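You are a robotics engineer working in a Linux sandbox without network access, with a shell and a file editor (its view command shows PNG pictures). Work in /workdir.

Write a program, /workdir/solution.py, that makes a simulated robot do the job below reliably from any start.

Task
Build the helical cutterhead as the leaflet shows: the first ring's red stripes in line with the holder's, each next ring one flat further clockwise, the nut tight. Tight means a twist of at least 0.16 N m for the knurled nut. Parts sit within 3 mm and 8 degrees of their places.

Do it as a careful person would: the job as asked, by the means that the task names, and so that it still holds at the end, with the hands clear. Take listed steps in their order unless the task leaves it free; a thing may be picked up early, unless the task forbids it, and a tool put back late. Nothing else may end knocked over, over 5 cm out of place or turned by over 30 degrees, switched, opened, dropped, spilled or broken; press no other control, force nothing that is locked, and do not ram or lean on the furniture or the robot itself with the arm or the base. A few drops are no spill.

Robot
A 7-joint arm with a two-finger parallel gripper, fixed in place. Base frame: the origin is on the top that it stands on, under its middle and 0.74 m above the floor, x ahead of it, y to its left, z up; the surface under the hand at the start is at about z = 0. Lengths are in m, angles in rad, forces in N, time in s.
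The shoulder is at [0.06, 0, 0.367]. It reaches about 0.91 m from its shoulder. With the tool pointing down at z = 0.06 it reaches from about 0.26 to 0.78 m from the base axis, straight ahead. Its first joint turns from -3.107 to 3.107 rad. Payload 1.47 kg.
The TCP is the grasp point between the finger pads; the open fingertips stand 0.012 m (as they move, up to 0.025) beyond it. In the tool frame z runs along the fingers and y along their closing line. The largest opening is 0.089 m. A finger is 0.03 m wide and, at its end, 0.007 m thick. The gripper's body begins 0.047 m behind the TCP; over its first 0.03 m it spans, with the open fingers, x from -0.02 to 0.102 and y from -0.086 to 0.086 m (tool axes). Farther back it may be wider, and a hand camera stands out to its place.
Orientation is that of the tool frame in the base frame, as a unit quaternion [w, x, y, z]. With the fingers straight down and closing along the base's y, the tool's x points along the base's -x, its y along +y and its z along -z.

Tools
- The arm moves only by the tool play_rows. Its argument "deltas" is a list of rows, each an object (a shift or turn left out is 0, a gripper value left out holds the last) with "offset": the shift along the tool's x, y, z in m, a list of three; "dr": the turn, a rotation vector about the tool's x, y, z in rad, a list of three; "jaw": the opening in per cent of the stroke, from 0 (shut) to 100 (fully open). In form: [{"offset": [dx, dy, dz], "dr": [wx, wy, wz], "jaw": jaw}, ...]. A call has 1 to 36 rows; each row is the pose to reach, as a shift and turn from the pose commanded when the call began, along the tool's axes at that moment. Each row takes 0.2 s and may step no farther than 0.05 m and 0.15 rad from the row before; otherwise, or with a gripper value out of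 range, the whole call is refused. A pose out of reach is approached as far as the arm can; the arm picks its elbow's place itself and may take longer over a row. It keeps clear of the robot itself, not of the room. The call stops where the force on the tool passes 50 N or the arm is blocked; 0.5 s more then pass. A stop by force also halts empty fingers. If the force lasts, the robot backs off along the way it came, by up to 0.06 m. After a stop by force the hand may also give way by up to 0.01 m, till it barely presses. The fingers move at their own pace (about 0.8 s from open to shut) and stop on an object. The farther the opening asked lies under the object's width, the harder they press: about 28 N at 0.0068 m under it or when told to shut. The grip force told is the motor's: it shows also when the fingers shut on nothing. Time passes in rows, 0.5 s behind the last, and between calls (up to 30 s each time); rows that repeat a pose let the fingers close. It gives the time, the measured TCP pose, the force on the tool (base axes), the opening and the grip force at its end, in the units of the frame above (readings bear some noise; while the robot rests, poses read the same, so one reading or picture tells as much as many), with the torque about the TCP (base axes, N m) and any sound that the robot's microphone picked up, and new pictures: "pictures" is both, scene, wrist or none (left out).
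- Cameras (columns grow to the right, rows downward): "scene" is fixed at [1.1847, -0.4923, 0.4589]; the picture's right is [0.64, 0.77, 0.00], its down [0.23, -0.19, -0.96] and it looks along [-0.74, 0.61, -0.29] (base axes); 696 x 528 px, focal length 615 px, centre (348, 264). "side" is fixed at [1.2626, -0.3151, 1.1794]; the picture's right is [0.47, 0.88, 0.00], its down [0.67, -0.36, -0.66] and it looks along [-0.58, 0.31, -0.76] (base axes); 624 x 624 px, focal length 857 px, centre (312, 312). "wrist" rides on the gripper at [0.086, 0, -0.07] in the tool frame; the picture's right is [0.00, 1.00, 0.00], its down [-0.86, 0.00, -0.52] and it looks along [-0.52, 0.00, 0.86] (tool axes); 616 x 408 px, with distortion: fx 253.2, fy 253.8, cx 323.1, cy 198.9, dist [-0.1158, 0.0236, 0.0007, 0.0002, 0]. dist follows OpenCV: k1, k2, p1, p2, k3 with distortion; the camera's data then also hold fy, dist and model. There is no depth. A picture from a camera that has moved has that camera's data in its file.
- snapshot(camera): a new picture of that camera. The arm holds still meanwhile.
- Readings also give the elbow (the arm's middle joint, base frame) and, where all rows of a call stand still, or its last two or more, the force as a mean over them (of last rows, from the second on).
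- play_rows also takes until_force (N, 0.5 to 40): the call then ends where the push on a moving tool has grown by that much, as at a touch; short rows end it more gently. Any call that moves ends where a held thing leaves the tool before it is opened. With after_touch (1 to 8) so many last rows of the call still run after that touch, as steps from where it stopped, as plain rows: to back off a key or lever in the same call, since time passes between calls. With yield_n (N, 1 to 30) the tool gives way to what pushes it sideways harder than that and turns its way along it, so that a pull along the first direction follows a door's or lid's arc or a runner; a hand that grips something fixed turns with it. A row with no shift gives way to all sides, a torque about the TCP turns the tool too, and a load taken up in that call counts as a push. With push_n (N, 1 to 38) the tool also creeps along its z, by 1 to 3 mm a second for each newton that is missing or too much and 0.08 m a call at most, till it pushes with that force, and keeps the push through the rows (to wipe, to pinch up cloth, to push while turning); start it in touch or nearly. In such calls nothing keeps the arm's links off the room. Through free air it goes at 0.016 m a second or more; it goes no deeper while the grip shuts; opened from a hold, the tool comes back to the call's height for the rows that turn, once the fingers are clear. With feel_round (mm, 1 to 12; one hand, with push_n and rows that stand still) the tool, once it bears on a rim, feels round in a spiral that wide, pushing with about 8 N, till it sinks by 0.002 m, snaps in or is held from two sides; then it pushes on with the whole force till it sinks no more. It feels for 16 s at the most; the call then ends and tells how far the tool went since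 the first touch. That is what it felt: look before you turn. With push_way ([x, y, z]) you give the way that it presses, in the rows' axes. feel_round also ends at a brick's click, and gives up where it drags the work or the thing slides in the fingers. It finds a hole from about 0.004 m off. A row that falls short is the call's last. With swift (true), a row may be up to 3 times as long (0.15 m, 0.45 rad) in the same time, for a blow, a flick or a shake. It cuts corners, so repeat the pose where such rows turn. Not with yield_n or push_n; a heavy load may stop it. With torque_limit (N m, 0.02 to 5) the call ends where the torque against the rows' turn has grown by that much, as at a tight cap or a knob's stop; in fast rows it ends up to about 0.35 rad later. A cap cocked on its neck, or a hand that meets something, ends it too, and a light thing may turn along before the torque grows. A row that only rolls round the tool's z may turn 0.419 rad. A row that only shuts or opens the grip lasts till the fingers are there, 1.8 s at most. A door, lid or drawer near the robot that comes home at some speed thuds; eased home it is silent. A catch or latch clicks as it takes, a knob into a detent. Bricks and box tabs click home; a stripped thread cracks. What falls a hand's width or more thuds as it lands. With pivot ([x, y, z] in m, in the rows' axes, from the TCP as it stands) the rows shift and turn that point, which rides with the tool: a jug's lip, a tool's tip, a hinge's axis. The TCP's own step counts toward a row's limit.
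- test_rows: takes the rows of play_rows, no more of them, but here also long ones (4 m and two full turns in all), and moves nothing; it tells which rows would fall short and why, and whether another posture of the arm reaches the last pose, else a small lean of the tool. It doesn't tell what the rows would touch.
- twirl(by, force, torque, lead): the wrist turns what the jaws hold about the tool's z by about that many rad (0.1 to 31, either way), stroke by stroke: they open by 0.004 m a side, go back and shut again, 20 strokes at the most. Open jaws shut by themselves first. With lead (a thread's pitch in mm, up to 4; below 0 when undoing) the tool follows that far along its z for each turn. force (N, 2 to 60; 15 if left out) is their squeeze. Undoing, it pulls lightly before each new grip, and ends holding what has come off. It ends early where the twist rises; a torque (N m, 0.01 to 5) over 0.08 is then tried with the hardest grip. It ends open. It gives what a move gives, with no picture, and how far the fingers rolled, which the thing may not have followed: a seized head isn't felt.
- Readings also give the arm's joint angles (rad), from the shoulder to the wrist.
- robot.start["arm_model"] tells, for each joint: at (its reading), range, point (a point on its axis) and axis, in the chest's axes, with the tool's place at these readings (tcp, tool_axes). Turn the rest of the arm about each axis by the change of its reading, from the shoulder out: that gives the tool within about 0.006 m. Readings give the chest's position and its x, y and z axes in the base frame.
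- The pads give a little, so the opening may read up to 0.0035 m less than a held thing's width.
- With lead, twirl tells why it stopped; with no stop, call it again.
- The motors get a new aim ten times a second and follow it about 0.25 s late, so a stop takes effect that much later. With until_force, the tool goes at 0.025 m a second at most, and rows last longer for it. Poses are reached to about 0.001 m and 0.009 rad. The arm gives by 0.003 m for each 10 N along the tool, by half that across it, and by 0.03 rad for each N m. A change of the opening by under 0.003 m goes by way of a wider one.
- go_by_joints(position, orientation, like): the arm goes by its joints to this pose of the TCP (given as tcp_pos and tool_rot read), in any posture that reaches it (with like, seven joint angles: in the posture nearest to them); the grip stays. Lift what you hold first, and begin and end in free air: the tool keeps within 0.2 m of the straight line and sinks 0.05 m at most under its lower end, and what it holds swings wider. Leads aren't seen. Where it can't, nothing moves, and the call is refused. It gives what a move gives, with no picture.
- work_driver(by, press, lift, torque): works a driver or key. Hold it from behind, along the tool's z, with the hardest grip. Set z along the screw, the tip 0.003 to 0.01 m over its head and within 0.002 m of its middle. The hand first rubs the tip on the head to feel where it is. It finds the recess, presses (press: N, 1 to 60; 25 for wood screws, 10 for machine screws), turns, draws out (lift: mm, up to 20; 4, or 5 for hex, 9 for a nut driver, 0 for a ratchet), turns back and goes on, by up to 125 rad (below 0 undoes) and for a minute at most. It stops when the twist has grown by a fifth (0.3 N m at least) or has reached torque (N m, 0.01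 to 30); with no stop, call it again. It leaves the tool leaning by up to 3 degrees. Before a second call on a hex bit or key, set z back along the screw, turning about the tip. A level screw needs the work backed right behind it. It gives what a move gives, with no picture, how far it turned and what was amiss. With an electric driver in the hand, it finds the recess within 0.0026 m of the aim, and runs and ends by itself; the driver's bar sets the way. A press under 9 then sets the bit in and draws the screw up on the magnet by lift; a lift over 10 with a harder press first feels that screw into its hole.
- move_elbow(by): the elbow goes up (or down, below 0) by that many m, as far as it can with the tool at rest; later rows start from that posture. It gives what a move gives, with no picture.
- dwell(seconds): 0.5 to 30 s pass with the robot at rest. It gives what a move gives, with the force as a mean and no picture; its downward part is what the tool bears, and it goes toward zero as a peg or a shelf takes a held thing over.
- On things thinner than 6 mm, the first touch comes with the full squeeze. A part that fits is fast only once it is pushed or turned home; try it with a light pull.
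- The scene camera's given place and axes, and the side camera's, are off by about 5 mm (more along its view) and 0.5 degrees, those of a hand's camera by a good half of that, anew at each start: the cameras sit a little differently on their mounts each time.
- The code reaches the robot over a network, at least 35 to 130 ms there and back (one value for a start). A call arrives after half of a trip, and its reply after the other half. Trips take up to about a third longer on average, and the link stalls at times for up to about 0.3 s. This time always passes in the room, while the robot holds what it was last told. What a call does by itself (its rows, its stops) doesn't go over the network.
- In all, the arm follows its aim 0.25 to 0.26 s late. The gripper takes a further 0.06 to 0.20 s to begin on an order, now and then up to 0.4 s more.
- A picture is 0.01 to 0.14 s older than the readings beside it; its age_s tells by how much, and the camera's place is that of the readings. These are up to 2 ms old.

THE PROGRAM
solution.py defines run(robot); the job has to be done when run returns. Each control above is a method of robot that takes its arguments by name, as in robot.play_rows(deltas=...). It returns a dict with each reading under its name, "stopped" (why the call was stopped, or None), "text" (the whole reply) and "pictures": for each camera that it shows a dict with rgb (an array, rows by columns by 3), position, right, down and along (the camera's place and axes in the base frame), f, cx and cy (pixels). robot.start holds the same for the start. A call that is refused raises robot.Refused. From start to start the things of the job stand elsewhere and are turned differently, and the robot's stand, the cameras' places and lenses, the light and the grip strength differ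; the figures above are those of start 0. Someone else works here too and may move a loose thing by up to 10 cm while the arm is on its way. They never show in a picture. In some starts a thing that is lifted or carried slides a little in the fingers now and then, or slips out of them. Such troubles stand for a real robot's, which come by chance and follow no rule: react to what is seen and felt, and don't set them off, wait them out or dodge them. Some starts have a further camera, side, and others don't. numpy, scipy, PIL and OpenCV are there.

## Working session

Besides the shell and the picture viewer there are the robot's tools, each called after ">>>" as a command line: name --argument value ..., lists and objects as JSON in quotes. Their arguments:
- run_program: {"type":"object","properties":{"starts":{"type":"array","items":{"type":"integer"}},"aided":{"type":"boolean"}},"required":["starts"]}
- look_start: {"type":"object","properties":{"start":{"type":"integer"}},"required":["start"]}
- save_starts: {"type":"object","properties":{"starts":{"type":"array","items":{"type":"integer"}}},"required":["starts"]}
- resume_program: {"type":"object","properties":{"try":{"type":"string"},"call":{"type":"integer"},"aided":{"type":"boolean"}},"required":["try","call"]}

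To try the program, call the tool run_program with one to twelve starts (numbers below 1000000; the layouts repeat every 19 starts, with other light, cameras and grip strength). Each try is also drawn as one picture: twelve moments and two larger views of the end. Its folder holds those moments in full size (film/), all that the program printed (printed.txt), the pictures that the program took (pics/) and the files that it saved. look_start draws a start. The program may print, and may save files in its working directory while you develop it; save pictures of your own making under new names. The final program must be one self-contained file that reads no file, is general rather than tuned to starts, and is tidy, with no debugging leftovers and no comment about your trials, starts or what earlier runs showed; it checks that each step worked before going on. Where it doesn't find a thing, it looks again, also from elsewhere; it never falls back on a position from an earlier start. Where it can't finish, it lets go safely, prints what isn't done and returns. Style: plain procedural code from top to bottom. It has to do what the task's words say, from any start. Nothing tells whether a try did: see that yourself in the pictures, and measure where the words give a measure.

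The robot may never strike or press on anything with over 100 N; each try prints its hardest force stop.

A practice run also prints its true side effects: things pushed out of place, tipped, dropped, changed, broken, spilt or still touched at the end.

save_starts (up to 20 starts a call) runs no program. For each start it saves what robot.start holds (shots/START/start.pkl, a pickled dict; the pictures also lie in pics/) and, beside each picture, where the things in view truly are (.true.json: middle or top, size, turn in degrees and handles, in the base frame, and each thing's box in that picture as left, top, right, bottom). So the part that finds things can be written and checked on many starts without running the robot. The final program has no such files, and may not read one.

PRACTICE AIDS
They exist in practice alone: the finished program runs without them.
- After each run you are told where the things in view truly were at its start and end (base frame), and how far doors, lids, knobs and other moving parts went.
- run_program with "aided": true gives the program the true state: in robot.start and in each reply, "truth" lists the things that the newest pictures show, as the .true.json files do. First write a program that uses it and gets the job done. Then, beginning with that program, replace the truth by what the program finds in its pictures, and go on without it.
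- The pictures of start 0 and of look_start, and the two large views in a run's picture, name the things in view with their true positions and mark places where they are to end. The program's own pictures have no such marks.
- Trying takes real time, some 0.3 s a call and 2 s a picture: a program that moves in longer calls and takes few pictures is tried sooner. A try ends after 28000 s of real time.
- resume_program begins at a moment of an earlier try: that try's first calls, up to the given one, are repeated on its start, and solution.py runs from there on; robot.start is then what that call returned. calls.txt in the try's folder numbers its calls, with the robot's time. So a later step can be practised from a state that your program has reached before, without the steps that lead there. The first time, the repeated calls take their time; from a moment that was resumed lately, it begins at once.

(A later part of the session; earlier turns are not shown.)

```bash
cd /workdir; ls; cat build.sh; wc -l src/*.py dev/*.py; cat src/a_head.py src/b_const.py src/c_geom.py
```

```text
build.sh
dev
pics
runs
shots
solution.py
src
start0
view
cat src/*.py dev/hook.py > solution.py
   17 src/a_head.py
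   41 src/b_const.py
  133 src/c_geom.py
  168 src/d_see.py
   91 src/e_room.py
  199 src/f_move.py
   93 src/g_start.py
  168 src/h_pick.py
  123 src/i_build.py
   91 dev/base.py
   45 dev/cal0.py
   20 dev/cam.py
   38 dev/cov.py
   14 dev/fing.py
   34 dev/holder0.py
   59 dev/hook.py
   10 dev/kin.py
   10 dev/lay.py
   10 dev/load.py
    7 dev/logs.py
   27 dev/m1.py
   10 dev/mont.py
    8 dev/t1.py
   21 dev/t2.py
    8 dev/t3.py
   17 dev/t4.py
   32 dev/t5.py
   13 dev/tops.py
    7 dev/truth.py
 1514 total
"""Builds the helical cutterhead: seven rings, collar, bearing, housing, pulley, nut.

Everything is found with the hand camera. A pose of the hand is the array
(x, y, z, heading, lean): the TCP, the direction in which the camera stands out,
and the swing of the fingers towards that side, about their closing line.
A thing's place is the middle of its foot.
"""
import itertools
import math
from collections import namedtuple
from types import SimpleNamespace

import cv2
import numpy as np
from scipy import ndimage
from scipy.optimize import least_squares
from scipy.spatial.transform import Rotation

# The robot.
SHOULDER = np.array([0.06, 0.0, 0.367])
ARM_REACH = 0.646               # from the shoulder to the wrist
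STROKE = 0.0889
EYE = np.array([0.086, 0.0, -0.07])
TRAVEL = 0.32                   # the TCP's height on its ways, over shaft and leaflet

# The parts. A part is gripped with the fingertips this far (lift) over its foot.
RING, COLLAR, BEARING = "cutter ring", "end collar", "ball bearing"
HOUSING, PULLEY, NUT = "bearing housing", "drive pulley", "knurled nut"
Size = namedtuple("Size", "radius height bore lift")
SIZES = {
    RING: Size(0.0260, 0.0150, 0.0115, 0.002),
    COLLAR: Size(0.0218, 0.0100, 0.0092, 0.001),
    BEARING: Size(0.0173, 0.0100, 0.0088, 0.001),
    HOUSING: Size(0.0260, 0.0125, 0.0120, 0.001),
    PULLEY: Size(0.0250, 0.0240, 0.0083, 0.005),
    NUT: Size(0.0147, 0.0130, 0.0053, 0.001),
}

# The leaflet's steps: the part, the height of its seat, and its turn against the holder.
Step = namedtuple("Step", "kind seat turn")
STEPS = [Step(RING, 0.030 + 0.015 * k, -k * math.pi / 3) for k in range(7)] + [
    Step(COLLAR, 0.135, None), Step(BEARING, 0.145, None), Step(HOUSING, 0.145, None),
    Step(PULLEY, 0.155, 0.0), Step(NUT, 0.179, None)]

# The holder, in its own frame: x along the plate, y along its stripes, towards the leaflet.
PLATE = np.array([0.064, 0.047, 0.016])
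SCREWS = np.array([[x, y, 0.016] for x in (-0.052, 0.052) for y in (-0.035, 0.035)])
STRIPES = np.array([[0.0, y, 0.0167] for y in (-0.036, 0.036)])
HEX_TOP, SHAFT_TOP = 0.135, 0.195

# The leaflet, from the middle of its lower edge: half its width, the place of its upper edge, its depth.
LEAFLET_HALF, LEAFLET_TOP, LEAFLET_DEPTH = 0.21, np.array([0.0, 0.145, 0.265]), 0.2

job = SimpleNamespace()         # all that is known and changes during a run


class Setback(Exception):
    """A step didn't go as it should."""


# ---------------------------------------------------------------- geometry

def wrap(angle, period=2 * math.pi):
    return (angle + period / 2) % period - period / 2


def unit(angle):
    return np.array([math.cos(angle), math.sin(angle), 0.0])


def up(height):
    return np.array([0.0, 0.0, height])


def spin(angle):
    c, s = math.cos(angle), math.sin(angle)
    return np.array([[c, -s, 0], [s, c, 0], [0, 0, 1]])


def turned(vector):
    return Rotation.from_rotvec(vector).as_matrix()


def yaw_of(axes):
    return math.atan2(axes[1, 0], axes[0, 0])


def apart(a, b):
    """Level distance between points."""
    return np.hypot(a[..., 0] - b[..., 0], a[..., 1] - b[..., 1])


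def bearing_of(point):
    return math.atan2(point[1] - SHOULDER[1], point[0] - SHOULDER[0])


def corners(low, high):
    return np.array(list(itertools.product(*zip(low, high))))


def hand_axes(pose):
    return spin(pose[3]) @ np.diag([1.0, -1.0, -1.0]) @ turned([0.0, pose[4], 0.0])


def hand_pose(point, heading, lean=0.0):
    """The heading is kept within half a turn of the arm's bearing, as the last joint is."""
    bearing = bearing_of(point)
    return np.array([*point, bearing + wrap(heading - bearing), lean])


def raised(pose, height):
    return pose + [0.0, 0.0, height, 0.0, 0.0]


def fingertip(opening):
    """How far the fingertips stand beyond the TCP; the fingers swing on links."""
    return math.sqrt(0.055 ** 2 - (opening / 2 - 0.009) ** 2) - 0.030


def finger_boxes(opening):
    """Boxes round the tip, the pad and the links of each finger, in the tool frame."""
    half, tip = opening / 2, fingertip(opening)
    one = [((-0.015, half, tip - 0.012), (0.015, half + 0.008, tip)),
           ((-0.015, half, tip - 0.040), (0.015, half + 0.015, tip - 0.012)),
           ((-0.020, half, -0.077), (0.020, half + 0.042, tip - 0.040))]
    return [np.array(box) * [1, side, 1] for side in (-1, 1) for box in one]


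# ---------------------------------------------------------------- pictures

def picture_of(reply):
    """The hand camera's picture in a reply, with the tool's pose and the part that the hand doesn't hide."""
    shot = reply["pictures"]["wrist"]
    picture = SimpleNamespace(image=shot["rgb"].astype(np.float32), lens=shot, tcp=np.array(reply["tcp_pos"]),
                              tool=camera_axes(shot) @ job.drawn_eye_axes.T)
    picture.free = np.ones(picture.image.shape[:2], np.uint8)
    for box in finger_boxes(reply["grip_width"]) + [((-0.04, -0.09, -0.06), (0.026, 0.09, -0.047))]:
        pixels = project(picture, picture.tcp + corners(*box) @ picture.tool.T)
        cv2.fillConvexPoly(picture.free, cv2.convexHull(pixels.astype(np.int32)), 0)
    picture.free = cv2.erode(picture.free, np.ones((17, 17)), borderValue=0)
    return picture


def camera_axes(shot):
    return Rotation.from_matrix(np.column_stack([shot["right"], shot["down"], shot["along"]])).as_matrix()


def camera_place(picture):
    return picture.tcp + picture.tool @ job.eye


def project(picture, points):
    """Pixels of points in the base frame; far outside for those that the lens can't see."""
    local = (points - camera_place(picture)) @ (picture.tool @ job.eye_axes)
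    depth = np.maximum(local[..., 2], 1e-3)
    x, y = local[..., 0] / depth, local[..., 1] / depth
    lens = picture.lens
    k1, k2, p1, p2, k3 = lens.get("dist", np.zeros(5))
    rr = np.minimum(x * x + y * y, 4.0)
    gain = 1 + rr * (k1 + rr * (k2 + rr * k3))
    u = x * gain + 2 * p1 * x * y + p2 * (rr + 2 * x * x)
    v = y * gain + 2 * p2 * x * y + p1 * (rr + 2 * y * y)
    return np.clip(np.stack([u * lens["f"] + lens["cx"], v * lens.get("fy", lens["f"]) + lens["cy"]], -1), -1e4, 1e4)


def sample(picture, points):
    """Colours at a 2-D array of points, and which of them are in sight."""
    pixels = project(picture, points).astype(np.float32)
    colours = cv2.remap(picture.image, pixels, None, cv2.INTER_LINEAR, borderMode=cv2.BORDER_REPLICATE)
    return colours, cv2.remap(picture.free, pixels, None, cv2.INTER_NEAREST) > 0


def level_grid(centre, height, half, cell):
    """A level square of points; columns run along x and rows along y."""
    steps = np.arange(-round(half / cell), round(half / cell) + 1) * cell
    x, y = np.meshgrid(centre[0] + steps, centre[1] + steps)
    return np.dstack([x, y, np.full_like(x, height)])


def brightness(colours):
    return np.log(colours.mean(axis=-1) + 8)


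def tint(colours):
    """Two colour values that shadows leave alone: towards green, and from blue towards red."""
    red, green, blue = np.moveaxis(np.log(colours + 6), -1, 0)
    return np.stack([green - (red + blue) / 2, (red - blue) / 2], axis=-1)


def redness(colours):
    return np.log(colours[..., 0] + 6) - np.log(colours[..., 1] + 6)
```

```bash
cd /workdir; cat src/d_see.py src/e_room.py
```

```text
# ---------------------------------------------------------------- seeing parts

def circle(radius, count, start=0.0, end=2 * math.pi):
    """Rows of (x, y, normal x, normal y) along an arc."""
    angles = start + (np.arange(count) + 0.5) / count * (end - start)
    normals = np.column_stack([np.cos(angles), np.sin(angles)])
    return np.hstack([radius * normals, normals])


def segment(a, b, count):
    a, b = np.array(a), np.array(b)
    points = a + (np.arange(count)[:, None] + 0.5) / count * (b - a)
    normal = np.array([b[1] - a[1], a[0] - b[0]]) / np.linalg.norm(b - a)
    return np.hstack([points, np.tile(normal, (count, 1))])


def polygon(points, count):
    return np.vstack([segment(a, b, count) for a, b in zip(points, np.roll(points, -1, axis=0))])


def stripe(half_width, start, end):
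    return polygon([(-half_width, start), (half_width, start), (half_width, end), (-half_width, end)], 7)


def outline(kind):
    """The edges on a part's top face. A ring's stripes lie along y, and the pulley's mark towards -y."""
    size = SIZES[kind]
    if kind == RING:
        hexagon = [size.bore / math.cos(math.pi / 6) * unit(k * math.pi / 3)[:2] for k in range(6)]
        cutters = [segment((size.radius * unit(a) - 0.006 * unit(a + math.pi / 2))[:2],
                           (size.radius * unit(a) + 0.006 * unit(a + math.pi / 2))[:2], 5)
                   for a in np.arange(4) * math.pi / 2]
        edges = [polygon(hexagon, 7), stripe(0.0045, 0.0128, 0.0236), stripe(0.0045, -0.0128, -0.0236)] + cutters
    elif kind == PULLEY:
        edges = [circle(size.radius, 60), circle(size.bore, 24, -0.88, math.pi + 0.88),
                 segment((-0.005, -0.0064), (0.005, -0.0064), 8), stripe(0.0019, -0.0103, -0.0228)]
    elif kind == BEARING:
        edges = [circle(size.radius, 30), circle(0.0150, 45), circle(0.0120, 45)]
    else:
        edges = [circle(size.radius, 60), circle(size.bore, 48)]
    return np.vstack(edges)


def contrast(picture, edges, tops, axes, probe):
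    """Change of colour across each edge point, for each of several poses of a top face."""
    both = np.vstack([edges[:, :2] + probe * edges[:, 2:], edges[:, :2] - probe * edges[:, 2:]])
    colours = sample(picture, tops[:, None] + both @ axes[:, :, :2].transpose(0, 2, 1))[0]
    shades = np.dstack([brightness(colours), 3 * tint(colours)])
    return np.linalg.norm(shades[:, :len(edges)] - shades[:, len(edges):], axis=-1)


def fit(picture, thing, spans, frame=np.eye(3)):
    """The thing moved to where its outline lies best on the picture, with a score from 0 to 1.

    The spans tell how far it may shift along, and turn about, the axes of the frame.
    """
    edges, height = outline(thing.kind), SIZES[thing.kind].height
    top, axes = thing.place + height * thing.axes[:, 2], thing.axes
    pixel = np.linalg.norm(top - camera_place(picture)) / picture.lens["f"]
    spans = np.array(spans, float)
    steps = np.linspace(-1, 1, 7 if np.count_nonzero(spans) <= 3 else 5)
    trials = np.array(list(itertools.product(*[steps * span if span else [0.0] for span in spans])))
    while spans[:3].max() > 0.2 * pixel:
        tops = top + trials[:, :3] @ frame.T
        turns = turned(trials[:, 3:] @ frame.T) @ axes
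        probe = max(pixel, spans[:3].max() / 3)
        best = np.sqrt(contrast(picture, edges, tops, turns, probe) + 0.05).mean(axis=1).argmax()
        top, axes = tops[best], turns[best]
        trials, spans = trials / 2, spans / 2
    score = np.tanh(contrast(picture, edges, top[None], axes[None], pixel) / 0.25).mean()
    return SimpleNamespace(kind=thing.kind, place=top - height * axes[:, 2], axes=axes, score=score)


def foreign(colours):
    """From 0 for the colour of the bench to 1 for any other."""
    return np.clip((np.linalg.norm(tint(colours) - job.bench_tint, axis=-1) - 0.04) / 0.08, 0, 1)


def recognise(picture, centre):
    """The kind and the turn of the part whose top face has its middle here."""
    angles = np.arange(72) * math.pi / 36
    rays = np.array([unit(a) for a in angles])
    colours = sample(picture, centre + np.arange(40)[:, None, None] * 0.001 * rays)[0]   # a row for each mm
    green, warm = np.median(tint(colours) - job.bench_tint, axis=1).T
    light = brightness(colours) - np.median(brightness(colours[34:]))
    red = ndimage.uniform_filter1d(redness(colours[14:23]).mean(axis=0), 3, mode="wrap")
    stripes = np.minimum(red[:36], red[36:]) - np.median(red)
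    job.features = [stripes.max(), green[14:23].mean(), warm[10:15].max(), green[10:15].min(),
                    np.median(foreign(colours[19:21])), np.median(light[12:20])]
    if stripes.max() > 0.3:
        return RING, angles[stripes.argmax()] + math.pi / 2
    if green[14:23].mean() > 0.08:
        return HOUSING, 0.0
    if warm[10:15].max() > 0.1 or np.median(foreign(colours[19:21])) < 0.5:
        return (BEARING if green[10:15].min() < -0.11 else NUT), 0.0
    if np.median(light[12:20]) < 0.15:
        return COLLAR, 0.0
    mark = ndimage.uniform_filter1d(light[12:21].mean(axis=0), 3, mode="wrap")
    return PULLEY, angles[mark.argmin()] + math.pi / 2


def identify(picture, centre):
    """The part that is seen in the direction of this point, taken to stand on the bench."""
    eye = camera_place(picture)
    for _ in range(2):
        kind, yaw = recognise(picture, centre)
        height = SIZES[kind].height
        top = eye + (centre - eye) * (eye[2] - job.holder[2] - height) / (eye[2] - centre[2])
        thing = SimpleNamespace(kind=kind, place=top - up(height), axes=spin(yaw))
        thing = fit(picture, thing, [0.006, 0.006, 0, 0, 0, 0.15 if kind in (RING, PULLEY) else 0])
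        centre = thing.place + up(height)
    thing.features = job.features
    return thing


def band(inner, outer, cell):
    radii = apart(level_grid((0, 0), 0, outer, cell), np.zeros(2))
    inside = ((radii >= inner) & (radii <= outer)).astype(np.float32)
    return inside / inside.sum()


def bench_view(picture, grid):
    """The colours of the bench on a level grid, and where it is seen steeply and not hidden."""
    eye, origin, cell = camera_place(picture), grid[0, 0], grid[0, 1, 0] - grid[0, 0, 0]
    colours, seen = sample(picture, grid)
    seen = (seen & (apart(grid, eye) < 0.85 * eye[2])).astype(np.uint8)
    for body in fixed_bodies():
        shadow = eye + (body - eye) * (eye[2] - origin[2]) / np.maximum(eye[2] - body[:, 2:], 0.02)
        cv2.fillConvexPoly(seen, cv2.convexHull(np.rint((shadow - origin)[:, :2] / cell).astype(np.int32)), 0)
    return colours, seen > 0


def find_parts(picture):
    """The parts that lie on the bench in this picture: round patches with bare bench about them."""
    cell = 0.002
    grid = level_grid(camera_place(picture), 0.012, camera_place(picture)[2], cell)
    colours, seen = bench_view(picture, grid)
    other, seen = (foreign(colours) * seen).astype(np.float32), seen.astype(np.float32)
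    scores = []
    for radius in (0.0155, 0.019, 0.024):
        face, around = band(0.55 * radius, radius, cell), band(radius + 0.005, radius + 0.011, cell)
        around_seen = np.maximum(cv2.filter2D(seen, -1, around), 0.01)
        score = cv2.filter2D(other, -1, face) - cv2.filter2D(other, -1, around) / around_seen
        scores.append(score * (around_seen > 0.4))
    score = np.max(scores, axis=0)
    whole = cv2.filter2D(seen, -1, band(0, 0.026, cell)) > 0.9
    found = []
    while score.max() > 0.5:
        best = np.unravel_index(score.argmax(), score.shape)
        strength = score.max()
        score[apart(grid, grid[best]) < 0.036] = 0
        if whole[best]:
            found.append(identify(picture, grid[best]))
            found[-1].strength = strength
    return [thing for thing in found if thing.score > 0.6]


def survey(picture):
    """Brings the list of loose parts and the map of bare bench up to date."""
    colours, seen = bench_view(picture, job.map)
    job.bare[seen] = foreign(colours[seen]) < 0.5
    found = find_parts(picture)
    covered = job.map[ndimage.binary_erosion(seen, iterations=3)]
    job.things = found + [old for old in job.things
                          if not (apart(covered, old.place) < 0.008).any()
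                          and all(apart(old.place, new.place) > 0.025 for new in found)]


# ---------------------------------------------------------------- the holder and the leaflet

def on_holder(points):
    return job.holder + points @ spin(job.holder_yaw).T


def fixed_bodies():
    """Corner points of the convex bodies that can hide the bench."""
    plate = corners(-PLATE * [1, 1, 0], PLATE) * [1.03, 1.04, 1]
    rim = np.array([unit(a) for a in np.arange(12) * math.pi / 6])
    stack = np.vstack([0.030 * rim, 0.030 * rim + up(job.stack)])
    shaft = np.vstack([0.016 * rim, 0.012 * rim + up(SHAFT_TOP + 0.004)])
    bodies = [on_holder(body) for body in (plate, stack, shaft)]
    if job.leaflet is not None:
        side = np.array([[0, -0.004, 0], LEAFLET_TOP, [0, LEAFLET_DEPTH, 0]])
        wedge = np.vstack([side + [x, 0, 0] for x in (-LEAFLET_HALF - 0.004, LEAFLET_HALF + 0.004)])
        bodies.append(job.leaflet + wedge @ spin(job.leaflet_yaw).T)
    return bodies


def plate_template(yaw, cell):
    """Weights for a top view of the holder: its white plate against the bench, the screws and the stripes."""
    points = np.abs(level_grid((0, 0), 0, 0.09, cell) @ spin(yaw))
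    x, y = points[..., 0], points[..., 1]
    weights = np.zeros(x.shape, np.float32)
    weights[(x < PLATE[0] + 0.012) & (y < PLATE[1] + 0.012)] = -1
    weights[(x < PLATE[0]) & (y < PLATE[1])] = 1
    weights[np.hypot(x, y) < 0.024] = 0
    weights[(x < 0.0045) & (np.abs(y - STRIPES[-1, 1]) < 0.009)] = -1
    weights[apart(points, SCREWS[-1]) < 0.0045] = -1
    return (weights / np.where(weights > 0, (weights > 0).sum(), (weights < 0).sum()) / 2).astype(np.float32)


def match_plate(picture, centre, half, cell, yaws):
    """Score, place and turn of the best match for the holder's plate."""
    grid = level_grid(centre, PLATE[2], half + 0.09, cell)
    colours, seen = sample(picture, grid)
    light = brightness(colours).astype(np.float32)
    allowed = seen & (np.abs(grid[..., :2] - centre[:2]).max(axis=-1) <= half)
    matches = []
    for yaw in yaws:
        weights = plate_template(yaw, cell)
        mean, square = (cv2.filter2D(values, -1, np.abs(weights)) for values in (light, light * light))
        score = cv2.filter2D(light, -1, weights) / np.sqrt(np.maximum(square - mean * mean, 0) + 0.01) * allowed
        best = np.unravel_index(score.argmax(), score.shape)
        matches.append((score[best], grid[best] * [1, 1, 0], yaw))
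    return max(matches, key=lambda match: match[0])


def spot_holder(picture):
    score, place, yaw = match_plate(picture, picture.tcp, 0.5, 0.003, np.arange(36) * math.pi / 36)
    around = sample(picture, level_grid(place, 0, 0.16, 0.004))
    job.holder, job.holder_yaw = place, yaw
    job.bench_tint = np.median(tint(around[0][around[1]]), axis=0)
    return score > 0.6


def leaflet_score(pictures, places, yaw):
    """How well paper lies inside, and bare bench outside, the lower part of a leaflet at each of the places."""
    along, slope = np.array([1.0, 0, 0]), LEAFLET_TOP / np.linalg.norm(LEAFLET_TOP)
    foot = np.linspace(-0.2, 0.2, 16)[:, None] * along
    inside, outside = [foot + 0.008 * slope], [foot - [0, 0.006, 0]]
    for side in (-1, 1):
        edge = np.linspace(0.01, 0.12, 6)[:, None] * slope + side * LEAFLET_HALF * along
        inside.append(edge - side * 0.006 * along)
        outside.append(edge + side * 0.006 * along)
    points = places[:, None] + np.vstack(inside + outside) @ spin(yaw).T
    total, count = 0, 0
    for picture in pictures:
        colours, seen = sample(picture, points)
        (paper, bench), (paper_seen, bench_seen) = np.split(foreign(colours), 2, axis=1), np.split(seen, 2, axis=1)
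        total = total + ((paper - bench) * (paper_seen & bench_seen)).sum(axis=1)
        count = count + (paper_seen & bench_seen).sum(axis=1)
    return total / (count + 10)


def spot_leaflet(pictures):
    """Looks for the leaflet along both long sides of the plate; the holder's y axis then points to it."""
    matches = []
    for side, skew in itertools.product((0, math.pi), np.radians(np.arange(-12, 13, 2))):
        yaw = job.holder_yaw + side + skew
        places = job.holder + level_grid((0, 0.22), 0, 0.14, 0.007).reshape(-1, 3) @ spin(yaw).T
        scores = leaflet_score(pictures, places, yaw)
        matches.append((scores.max(), places[scores.argmax()], yaw, side))
    score, place, yaw, side = max(matches, key=lambda match: match[0])
    job.lscore = sorted(m[0] for m in matches if m[3] != side)[-1], score
    if score > 0.4:
        job.leaflet, job.leaflet_yaw, job.holder_yaw = place, yaw, job.holder_yaw + side
    return score > 0.4
```

```bash
cd /workdir; cat src/f_move.py src/g_start.py
```

```text
# ---------------------------------------------------------------- room for the hand

def wrist_of(pose):
    fingers = hand_axes(pose)[:, 2]
    back = pose[:3] - 0.247 * fingers
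    outward = back - SHOULDER - (back - SHOULDER) @ fingers * fingers
    return back - 0.076 * outward / np.linalg.norm(outward)


def within_reach(pose, margin=0.0):
    flange = pose[:3] - 0.17 * hand_axes(pose)[:, 2]
    return (np.linalg.norm(wrist_of(pose) - SHOULDER) < ARM_REACH - margin
            and apart(flange, SHOULDER) > 0.165 + 4 * margin
            and abs(pose[3] - bearing_of(pose)) < (2.7 if pose[4] == 0 else 2.2))


def hull(opening):
    """Points all over the fingers, and all over the gripper's body and its camera, in the tool frame."""
    def fill(low, high, spacing):
        counts = np.ceil(np.abs(np.subtract(high, low)) / spacing).astype(int) + 1
        return np.array(list(itertools.product(*map(np.linspace, low, high, counts))))
    fingers = [fill(low, high, 0.011) for low, high in finger_boxes(opening)]
    body = [fill((-0.060, -0.045, -0.29), (0.045, 0.045, -0.075), 0.024),
            fill((-0.025, -0.045, -0.115), (0.125, 0.045, -0.047), 0.024)]
    return np.vstack(fingers), np.vstack(body)


def box_distance(points, half_x, half_y, top):
    return np.maximum(np.maximum(np.abs(points[:, 0]) - half_x, np.abs(points[:, 1]) - half_y), points[:, 2] - top)


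def post_distance(points, centre, radius, top):
    return np.maximum(apart(points, centre) - radius, points[:, 2] - top)


def room_distance(points, things):
    """How near the points come to the holder, the leaflet, the space behind it, and the things."""
    distances = [box_distance((points - job.holder) @ spin(job.holder_yaw), *PLATE),
                 post_distance(points, job.holder, 0.027, job.stack),
                 post_distance(points, job.holder, 0.013, SHAFT_TOP)]
    if job.leaflet is not None:
        local = (points - job.leaflet) @ spin(job.leaflet_yaw)
        face = np.cross([1, 0, 0], LEAFLET_TOP) / np.linalg.norm(LEAFLET_TOP)
        distances += [np.maximum(local @ face, box_distance(local, LEAFLET_HALF, 1, LEAFLET_TOP[2])) - 0.005,
                      LEAFLET_DEPTH - local[:, 1]]
    distances += [post_distance(points, thing.place, SIZES[thing.kind].radius + 0.001, SIZES[thing.kind].height + 0.002)
                  for thing in things]
    return min(distance.min() for distance in distances)


def stand_distance(points):
    """How near the points come to the robot's own foot plate, column and pole."""
    return min(box_distance(points - [0.0025, 0.0475, 0], 0.1225, 0.1675, 0.10).min(),
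               post_distance(points, SHOULDER, 0.07, 0.45).min(),
               post_distance(points, np.array([-0.08, 0.16]), 0.035, 1.5).min())


def clearance(poses, shape, things):
    """The least gap that the hand and the forearm leave at these poses."""
    fingers = np.vstack([pose[:3] + shape[0] @ hand_axes(pose).T for pose in poses])
    body = np.vstack([pose[:3] + shape[1] @ hand_axes(pose).T for pose in poses])
    forearm = np.vstack([np.linspace(wrist_of(pose), SHOULDER + up(0.15), 16)[:9] for pose in poses])
    hand = np.vstack([fingers, body])
    near = [thing for thing in things if apart(thing.place, poses[0]) < 0.2]
    return min(room_distance(hand, near), stand_distance(hand), body[:, 2].min() - 0.005,
               room_distance(forearm, []) - 0.055)


# ---------------------------------------------------------------- moving

def note(reply):
    job.reply, job.tcp = reply, np.array(reply["tcp_pos"])
    job.tool = Rotation.from_quat(np.roll(reply["tool_rot"], -1)).as_matrix()
    return reply


def rows_for(poses, opening=None):
    """Rows count from the pose last commanded, which is kept in job.aim and job.aim_axes."""
    grip = {} if opening is None else {"jaw": 100 * min(opening / STROKE, 1.0)}
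    return [{"offset": ((pose[:3] - job.aim) @ job.aim_axes).tolist(),
             "dr": Rotation.from_matrix(job.aim_axes.T @ hand_axes(pose)).as_rotvec().tolist(), **grip}
            for pose in poses]


def adopt():
    """Takes the measured pose for the commanded one, after a call that the robot steered itself."""
    job.aim, job.aim_axes, job.adrift = job.tcp, job.tool, True
    job.pose = hand_pose(job.tcp, yaw_of(job.tool), job.pose[4])


def play(poses, opening=None, **options):
    """Plays one row for each pose; tells whether the hand got to the last."""
    reply = note(job.robot.play_rows(deltas=rows_for(poses, opening), **options))
    goal = poses[-1]
    twist = Rotation.from_matrix(job.tool.T @ hand_axes(goal)).magnitude()
    arrived = not reply["stopped"] and np.linalg.norm(job.tcp - goal[:3]) < 0.005 and twist < 0.04
    if "push_n" in options or not (arrived or "on the row's line" in (reply["stopped"] or "") and twist < 0.04):
        adopt()
        return False
    job.pose = goal if arrived else np.array([*goal[:2], job.tcp[2], *goal[3:]])
    job.aim, job.aim_axes = job.pose[:3], hand_axes(goal)
    return arrived


def line(start, end, stride=0.04):
    count = math.ceil(max(np.linalg.norm((end - start)[:3]) / stride, np.linalg.norm((end - start)[3:]) / 0.12, 1))
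    return list(np.linspace(start, end, count + 1)[1:])


def sweep(start, end):
    """Poses on a way that is nearly straight but keeps off the robot's column."""
    ends = np.array([[bearing_of(p), apart(p, SHOULDER), *p[2:]] for p in (start, end)])
    bow = (1 - math.cos((ends[1, 0] - ends[0, 0]) / 2)) * ends[:, 1].mean()
    for count in itertools.count(1):
        poses = []
        for share in np.linspace(0, 1, count + 1):
            bearing, radius, *rest = ends[0] + share * (ends[1] - ends[0])
            radius = max(radius - 4 * share * (1 - share) * bow, min(0.3, radius))
            poses.append(np.array([*(SHOULDER + radius * unit(bearing))[:2], *rest]))
        if all(len(line(a, b)) == 1 for a, b in zip(poses, poses[1:])):
            return poses[1:]


def gate(pose):
    """The pose at travelling height from which the hand comes down to this one."""
    over = raised(pose, max(TRAVEL - pose[2], 0))
    outward = np.array([*unit(bearing_of(pose)), 0, 0])
    for shift in sorted(np.arange(-0.3, 0.3, 0.01), key=abs):
        if apart(pose, SHOULDER) + shift > 0.2 and within_reach(over + shift * outward, 0.02):
            return over + shift * outward
    return over


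def follow(poses, opening=None):
    for first in range(0, len(poses), 22):
        if not play(poses[first:first + 22], opening):
            raise Setback(job.reply["stopped"] or "a pose was out of reach")


def move(pose, opening=None):
    follow(line(job.pose, pose), opening)


def jump(pose):
    """Goes by the joints, elbow up; this also sets the commanded pose anew."""
    bearing = bearing_of(pose)
    turn = np.roll(Rotation.from_matrix(hand_axes(pose)).as_quat(), 1)
    reply = note(job.robot.go_by_joints(position=pose[:3].tolist(), orientation=turn.tolist(),
                                        like=[bearing, 0.0, 0.0, 1.9, 0.0, 1.2, bearing - pose[3]]))
    job.pose, job.aim, job.aim_axes, job.adrift = pose, pose[:3], hand_axes(pose), False
    if reply["stopped"]:
        adopt()
        raise Setback(reply["stopped"])


def travel(pose, opening=None):
    """Up, across and down to a pose."""
    start, end = gate(job.pose), gate(pose)
    follow(line(job.pose, start) + sweep(start, end), opening)
    if job.adrift:
        jump(end)
    if not np.allclose(end, pose):
        move(pose)


def rows_in_reach(poses):
    return "fall short" not in job.robot.test_rows(deltas=rows_for(poses))["text"]


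def lower(height, force):
    """Goes straight down until the TCP is at this height or the hand feels that force."""
    return play(line(job.pose, raised(job.pose, height - job.pose[2]), 0.005), until_force=force)


def set_fingers(opening):
    play([job.pose], opening)
    return job.reply["grip_width"]


def look():
    play([job.pose], pictures="wrist")
    return picture_of(job.reply)


def lookout(point):
    """A pose at travelling height from which the camera looks down on a point."""
    bearing, distance = bearing_of(point), apart(point, SHOULDER)
    radius = np.clip(distance - 0.06, 0.27, 0.6)
    lean = np.clip(math.atan2(distance - radius - 0.086, 0.39) + 0.33, 0.0, 0.75)
    return np.array([*(SHOULDER + radius * unit(bearing))[:2], TRAVEL, bearing, lean])


def look_at(point):
    travel(lookout(point), STROKE)
    picture = look()
    survey(picture)
    return picture


# ---------------------------------------------------------------- getting one's bearings

def begin(robot):
    job.robot, job.stack, job.leaflet, job.things, job.held = robot, STEPS[0].seat, None, [], None
    job.map = level_grid(SHOULDER, 0.012, 0.95, 0.01)
    job.bare = np.zeros(job.map.shape[:2], bool)
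    note(robot.start)
    job.drawn_eye_axes = job.tool.T @ camera_axes(robot.start["pictures"]["wrist"])
    job.eye, job.eye_axes = EYE, job.drawn_eye_axes
    job.pose = np.zeros(5)
    adopt()


def find_holder():
    found = spot_holder(picture_of(job.robot.start))
    first = bearing_of(job.holder if found else job.tcp)
    jump(np.array([*(SHOULDER + 0.35 * unit(first))[:2], 0.4, first, 0.3]))
    if found and spot_holder(look()):
        return
    for distance, swing in itertools.product((0.42, 0.65), (0, 0.7, -0.7, 1.4, -1.4)):
        travel(raised(lookout(SHOULDER + distance * unit(first + swing)), 0.08))
        if spot_holder(look()):
            return
    raise Setback("the holder wasn't found")


def mark_pixel(picture, centre, red):
    """The middle of a screw or a stripe near this point, if it is seen whole."""
    grid = level_grid(centre, centre[2], 0.014 if red else 0.009, 0.00025)
    colours, seen = sample(picture, grid)
    values = colours[..., 0] - colours[..., 1] if red else -colours.mean(axis=-1)
    ground, peak = np.percentile(values, (50, 96))
    labels = ndimage.label(ndimage.binary_fill_holes(values > (ground + peak) / 2))[0]
    blob = labels == labels[len(grid) // 2, len(grid) // 2]
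    area = blob.sum() * 0.25 ** 2
    whole = seen[blob].all() and blob[1:-1, 1:-1].sum() == blob.sum()
    if whole and peak - ground > 25 and (130 < area < 190 if red else 50 < area < 95):
        return project(picture, grid[blob].mean(axis=0))
    return None


def calibrate(pictures):
    """Fits the camera's mount and the holder's pose to the plate's marks; tells how many marks agree."""
    marks, sights = np.vstack([SCREWS, STRIPES]), []
    for picture in pictures:
        _, place, yaw = match_plate(picture, job.holder, 0.02, 0.001, job.holder_yaw + np.arange(-4, 5) * 0.02)
        for index, mark in enumerate(marks):
            pixel = mark_pixel(picture, place + spin(yaw) @ mark, index >= len(SCREWS))
            if pixel is not None:
                sights.append((picture, mark, pixel))

    def misses(values):
        job.eye, job.eye_axes = EYE + values[:3], job.drawn_eye_axes @ turned(values[3:6])
        job.holder, job.holder_yaw = values[6:9], values[9]
        expected = [0.2 * values[:3] / 0.004, 0.2 * values[3:6] / 0.007, 0.2 * values[8:9] / 0.002]
        return np.concatenate(expected + [project(picture, on_holder(mark)) - pixel for picture, mark, pixel in sights])

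    guess = np.array([0, 0, 0, 0, 0, 0, *job.holder, job.holder_yaw])
    left = misses(least_squares(misses, guess, loss="soft_l1", f_scale=0.3, x_scale=0.001).x)
    job.cal = len(sights), left[7:].std()
    return (np.abs(left[7:].reshape(-1, 2)).max(axis=1) < 1).sum()


def look_round_holder(views):
    """Pictures from those of the views (heading, lean, forward, aside, height) that the hand can take."""
    pictures, shape = [], hull(STROKE)
    for turn, lean, forward, aside, height in views:
        heading = bearing_of(job.holder) + turn
        pose = hand_pose(job.holder + spin(heading) @ [forward, aside, height], heading, lean)
        if within_reach(pose, 0.01) and (height >= TRAVEL or clearance([pose], shape, []) > 0.012):
            travel(pose, STROKE)
            pictures.append(look())
    return pictures


def measure_bench():
    """Finds the holder and the leaflet, and calibrates the camera on the holder: from high up, then from close by."""
    find_holder()
    high = look_round_holder([(0, 0.3, -0.03, 0.18, TRAVEL), (0, 0.3, -0.03, -0.18, TRAVEL), (0, 0.5, 0, 0, 0.4),
                              (1.6, 0.2, 0, 0, TRAVEL), (-1.6, 0.2, 0, 0, TRAVEL)])
    calibrate(high)
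    if not spot_leaflet(high):
        sides = [look_at(on_holder(np.array([0, y, 0]))) for y in (-0.18, 0.18)]
        if not spot_leaflet(high + sides):
            raise Setback("the leaflet wasn't found")
    low = look_round_holder([(-1.9, 0, 0, 0, 0.18), (-1.9, -0.6, 0.06, 0, 0.2), (0, 0, 0, 0, 0.18),
                             (1.9, -0.6, 0.06, 0, 0.2), (1.9, 0, 0, 0, 0.18)])
    if calibrate(high + low) < 12:
        raise Setback("the holder couldn't be measured")
    for picture in high:
        survey(picture)
```

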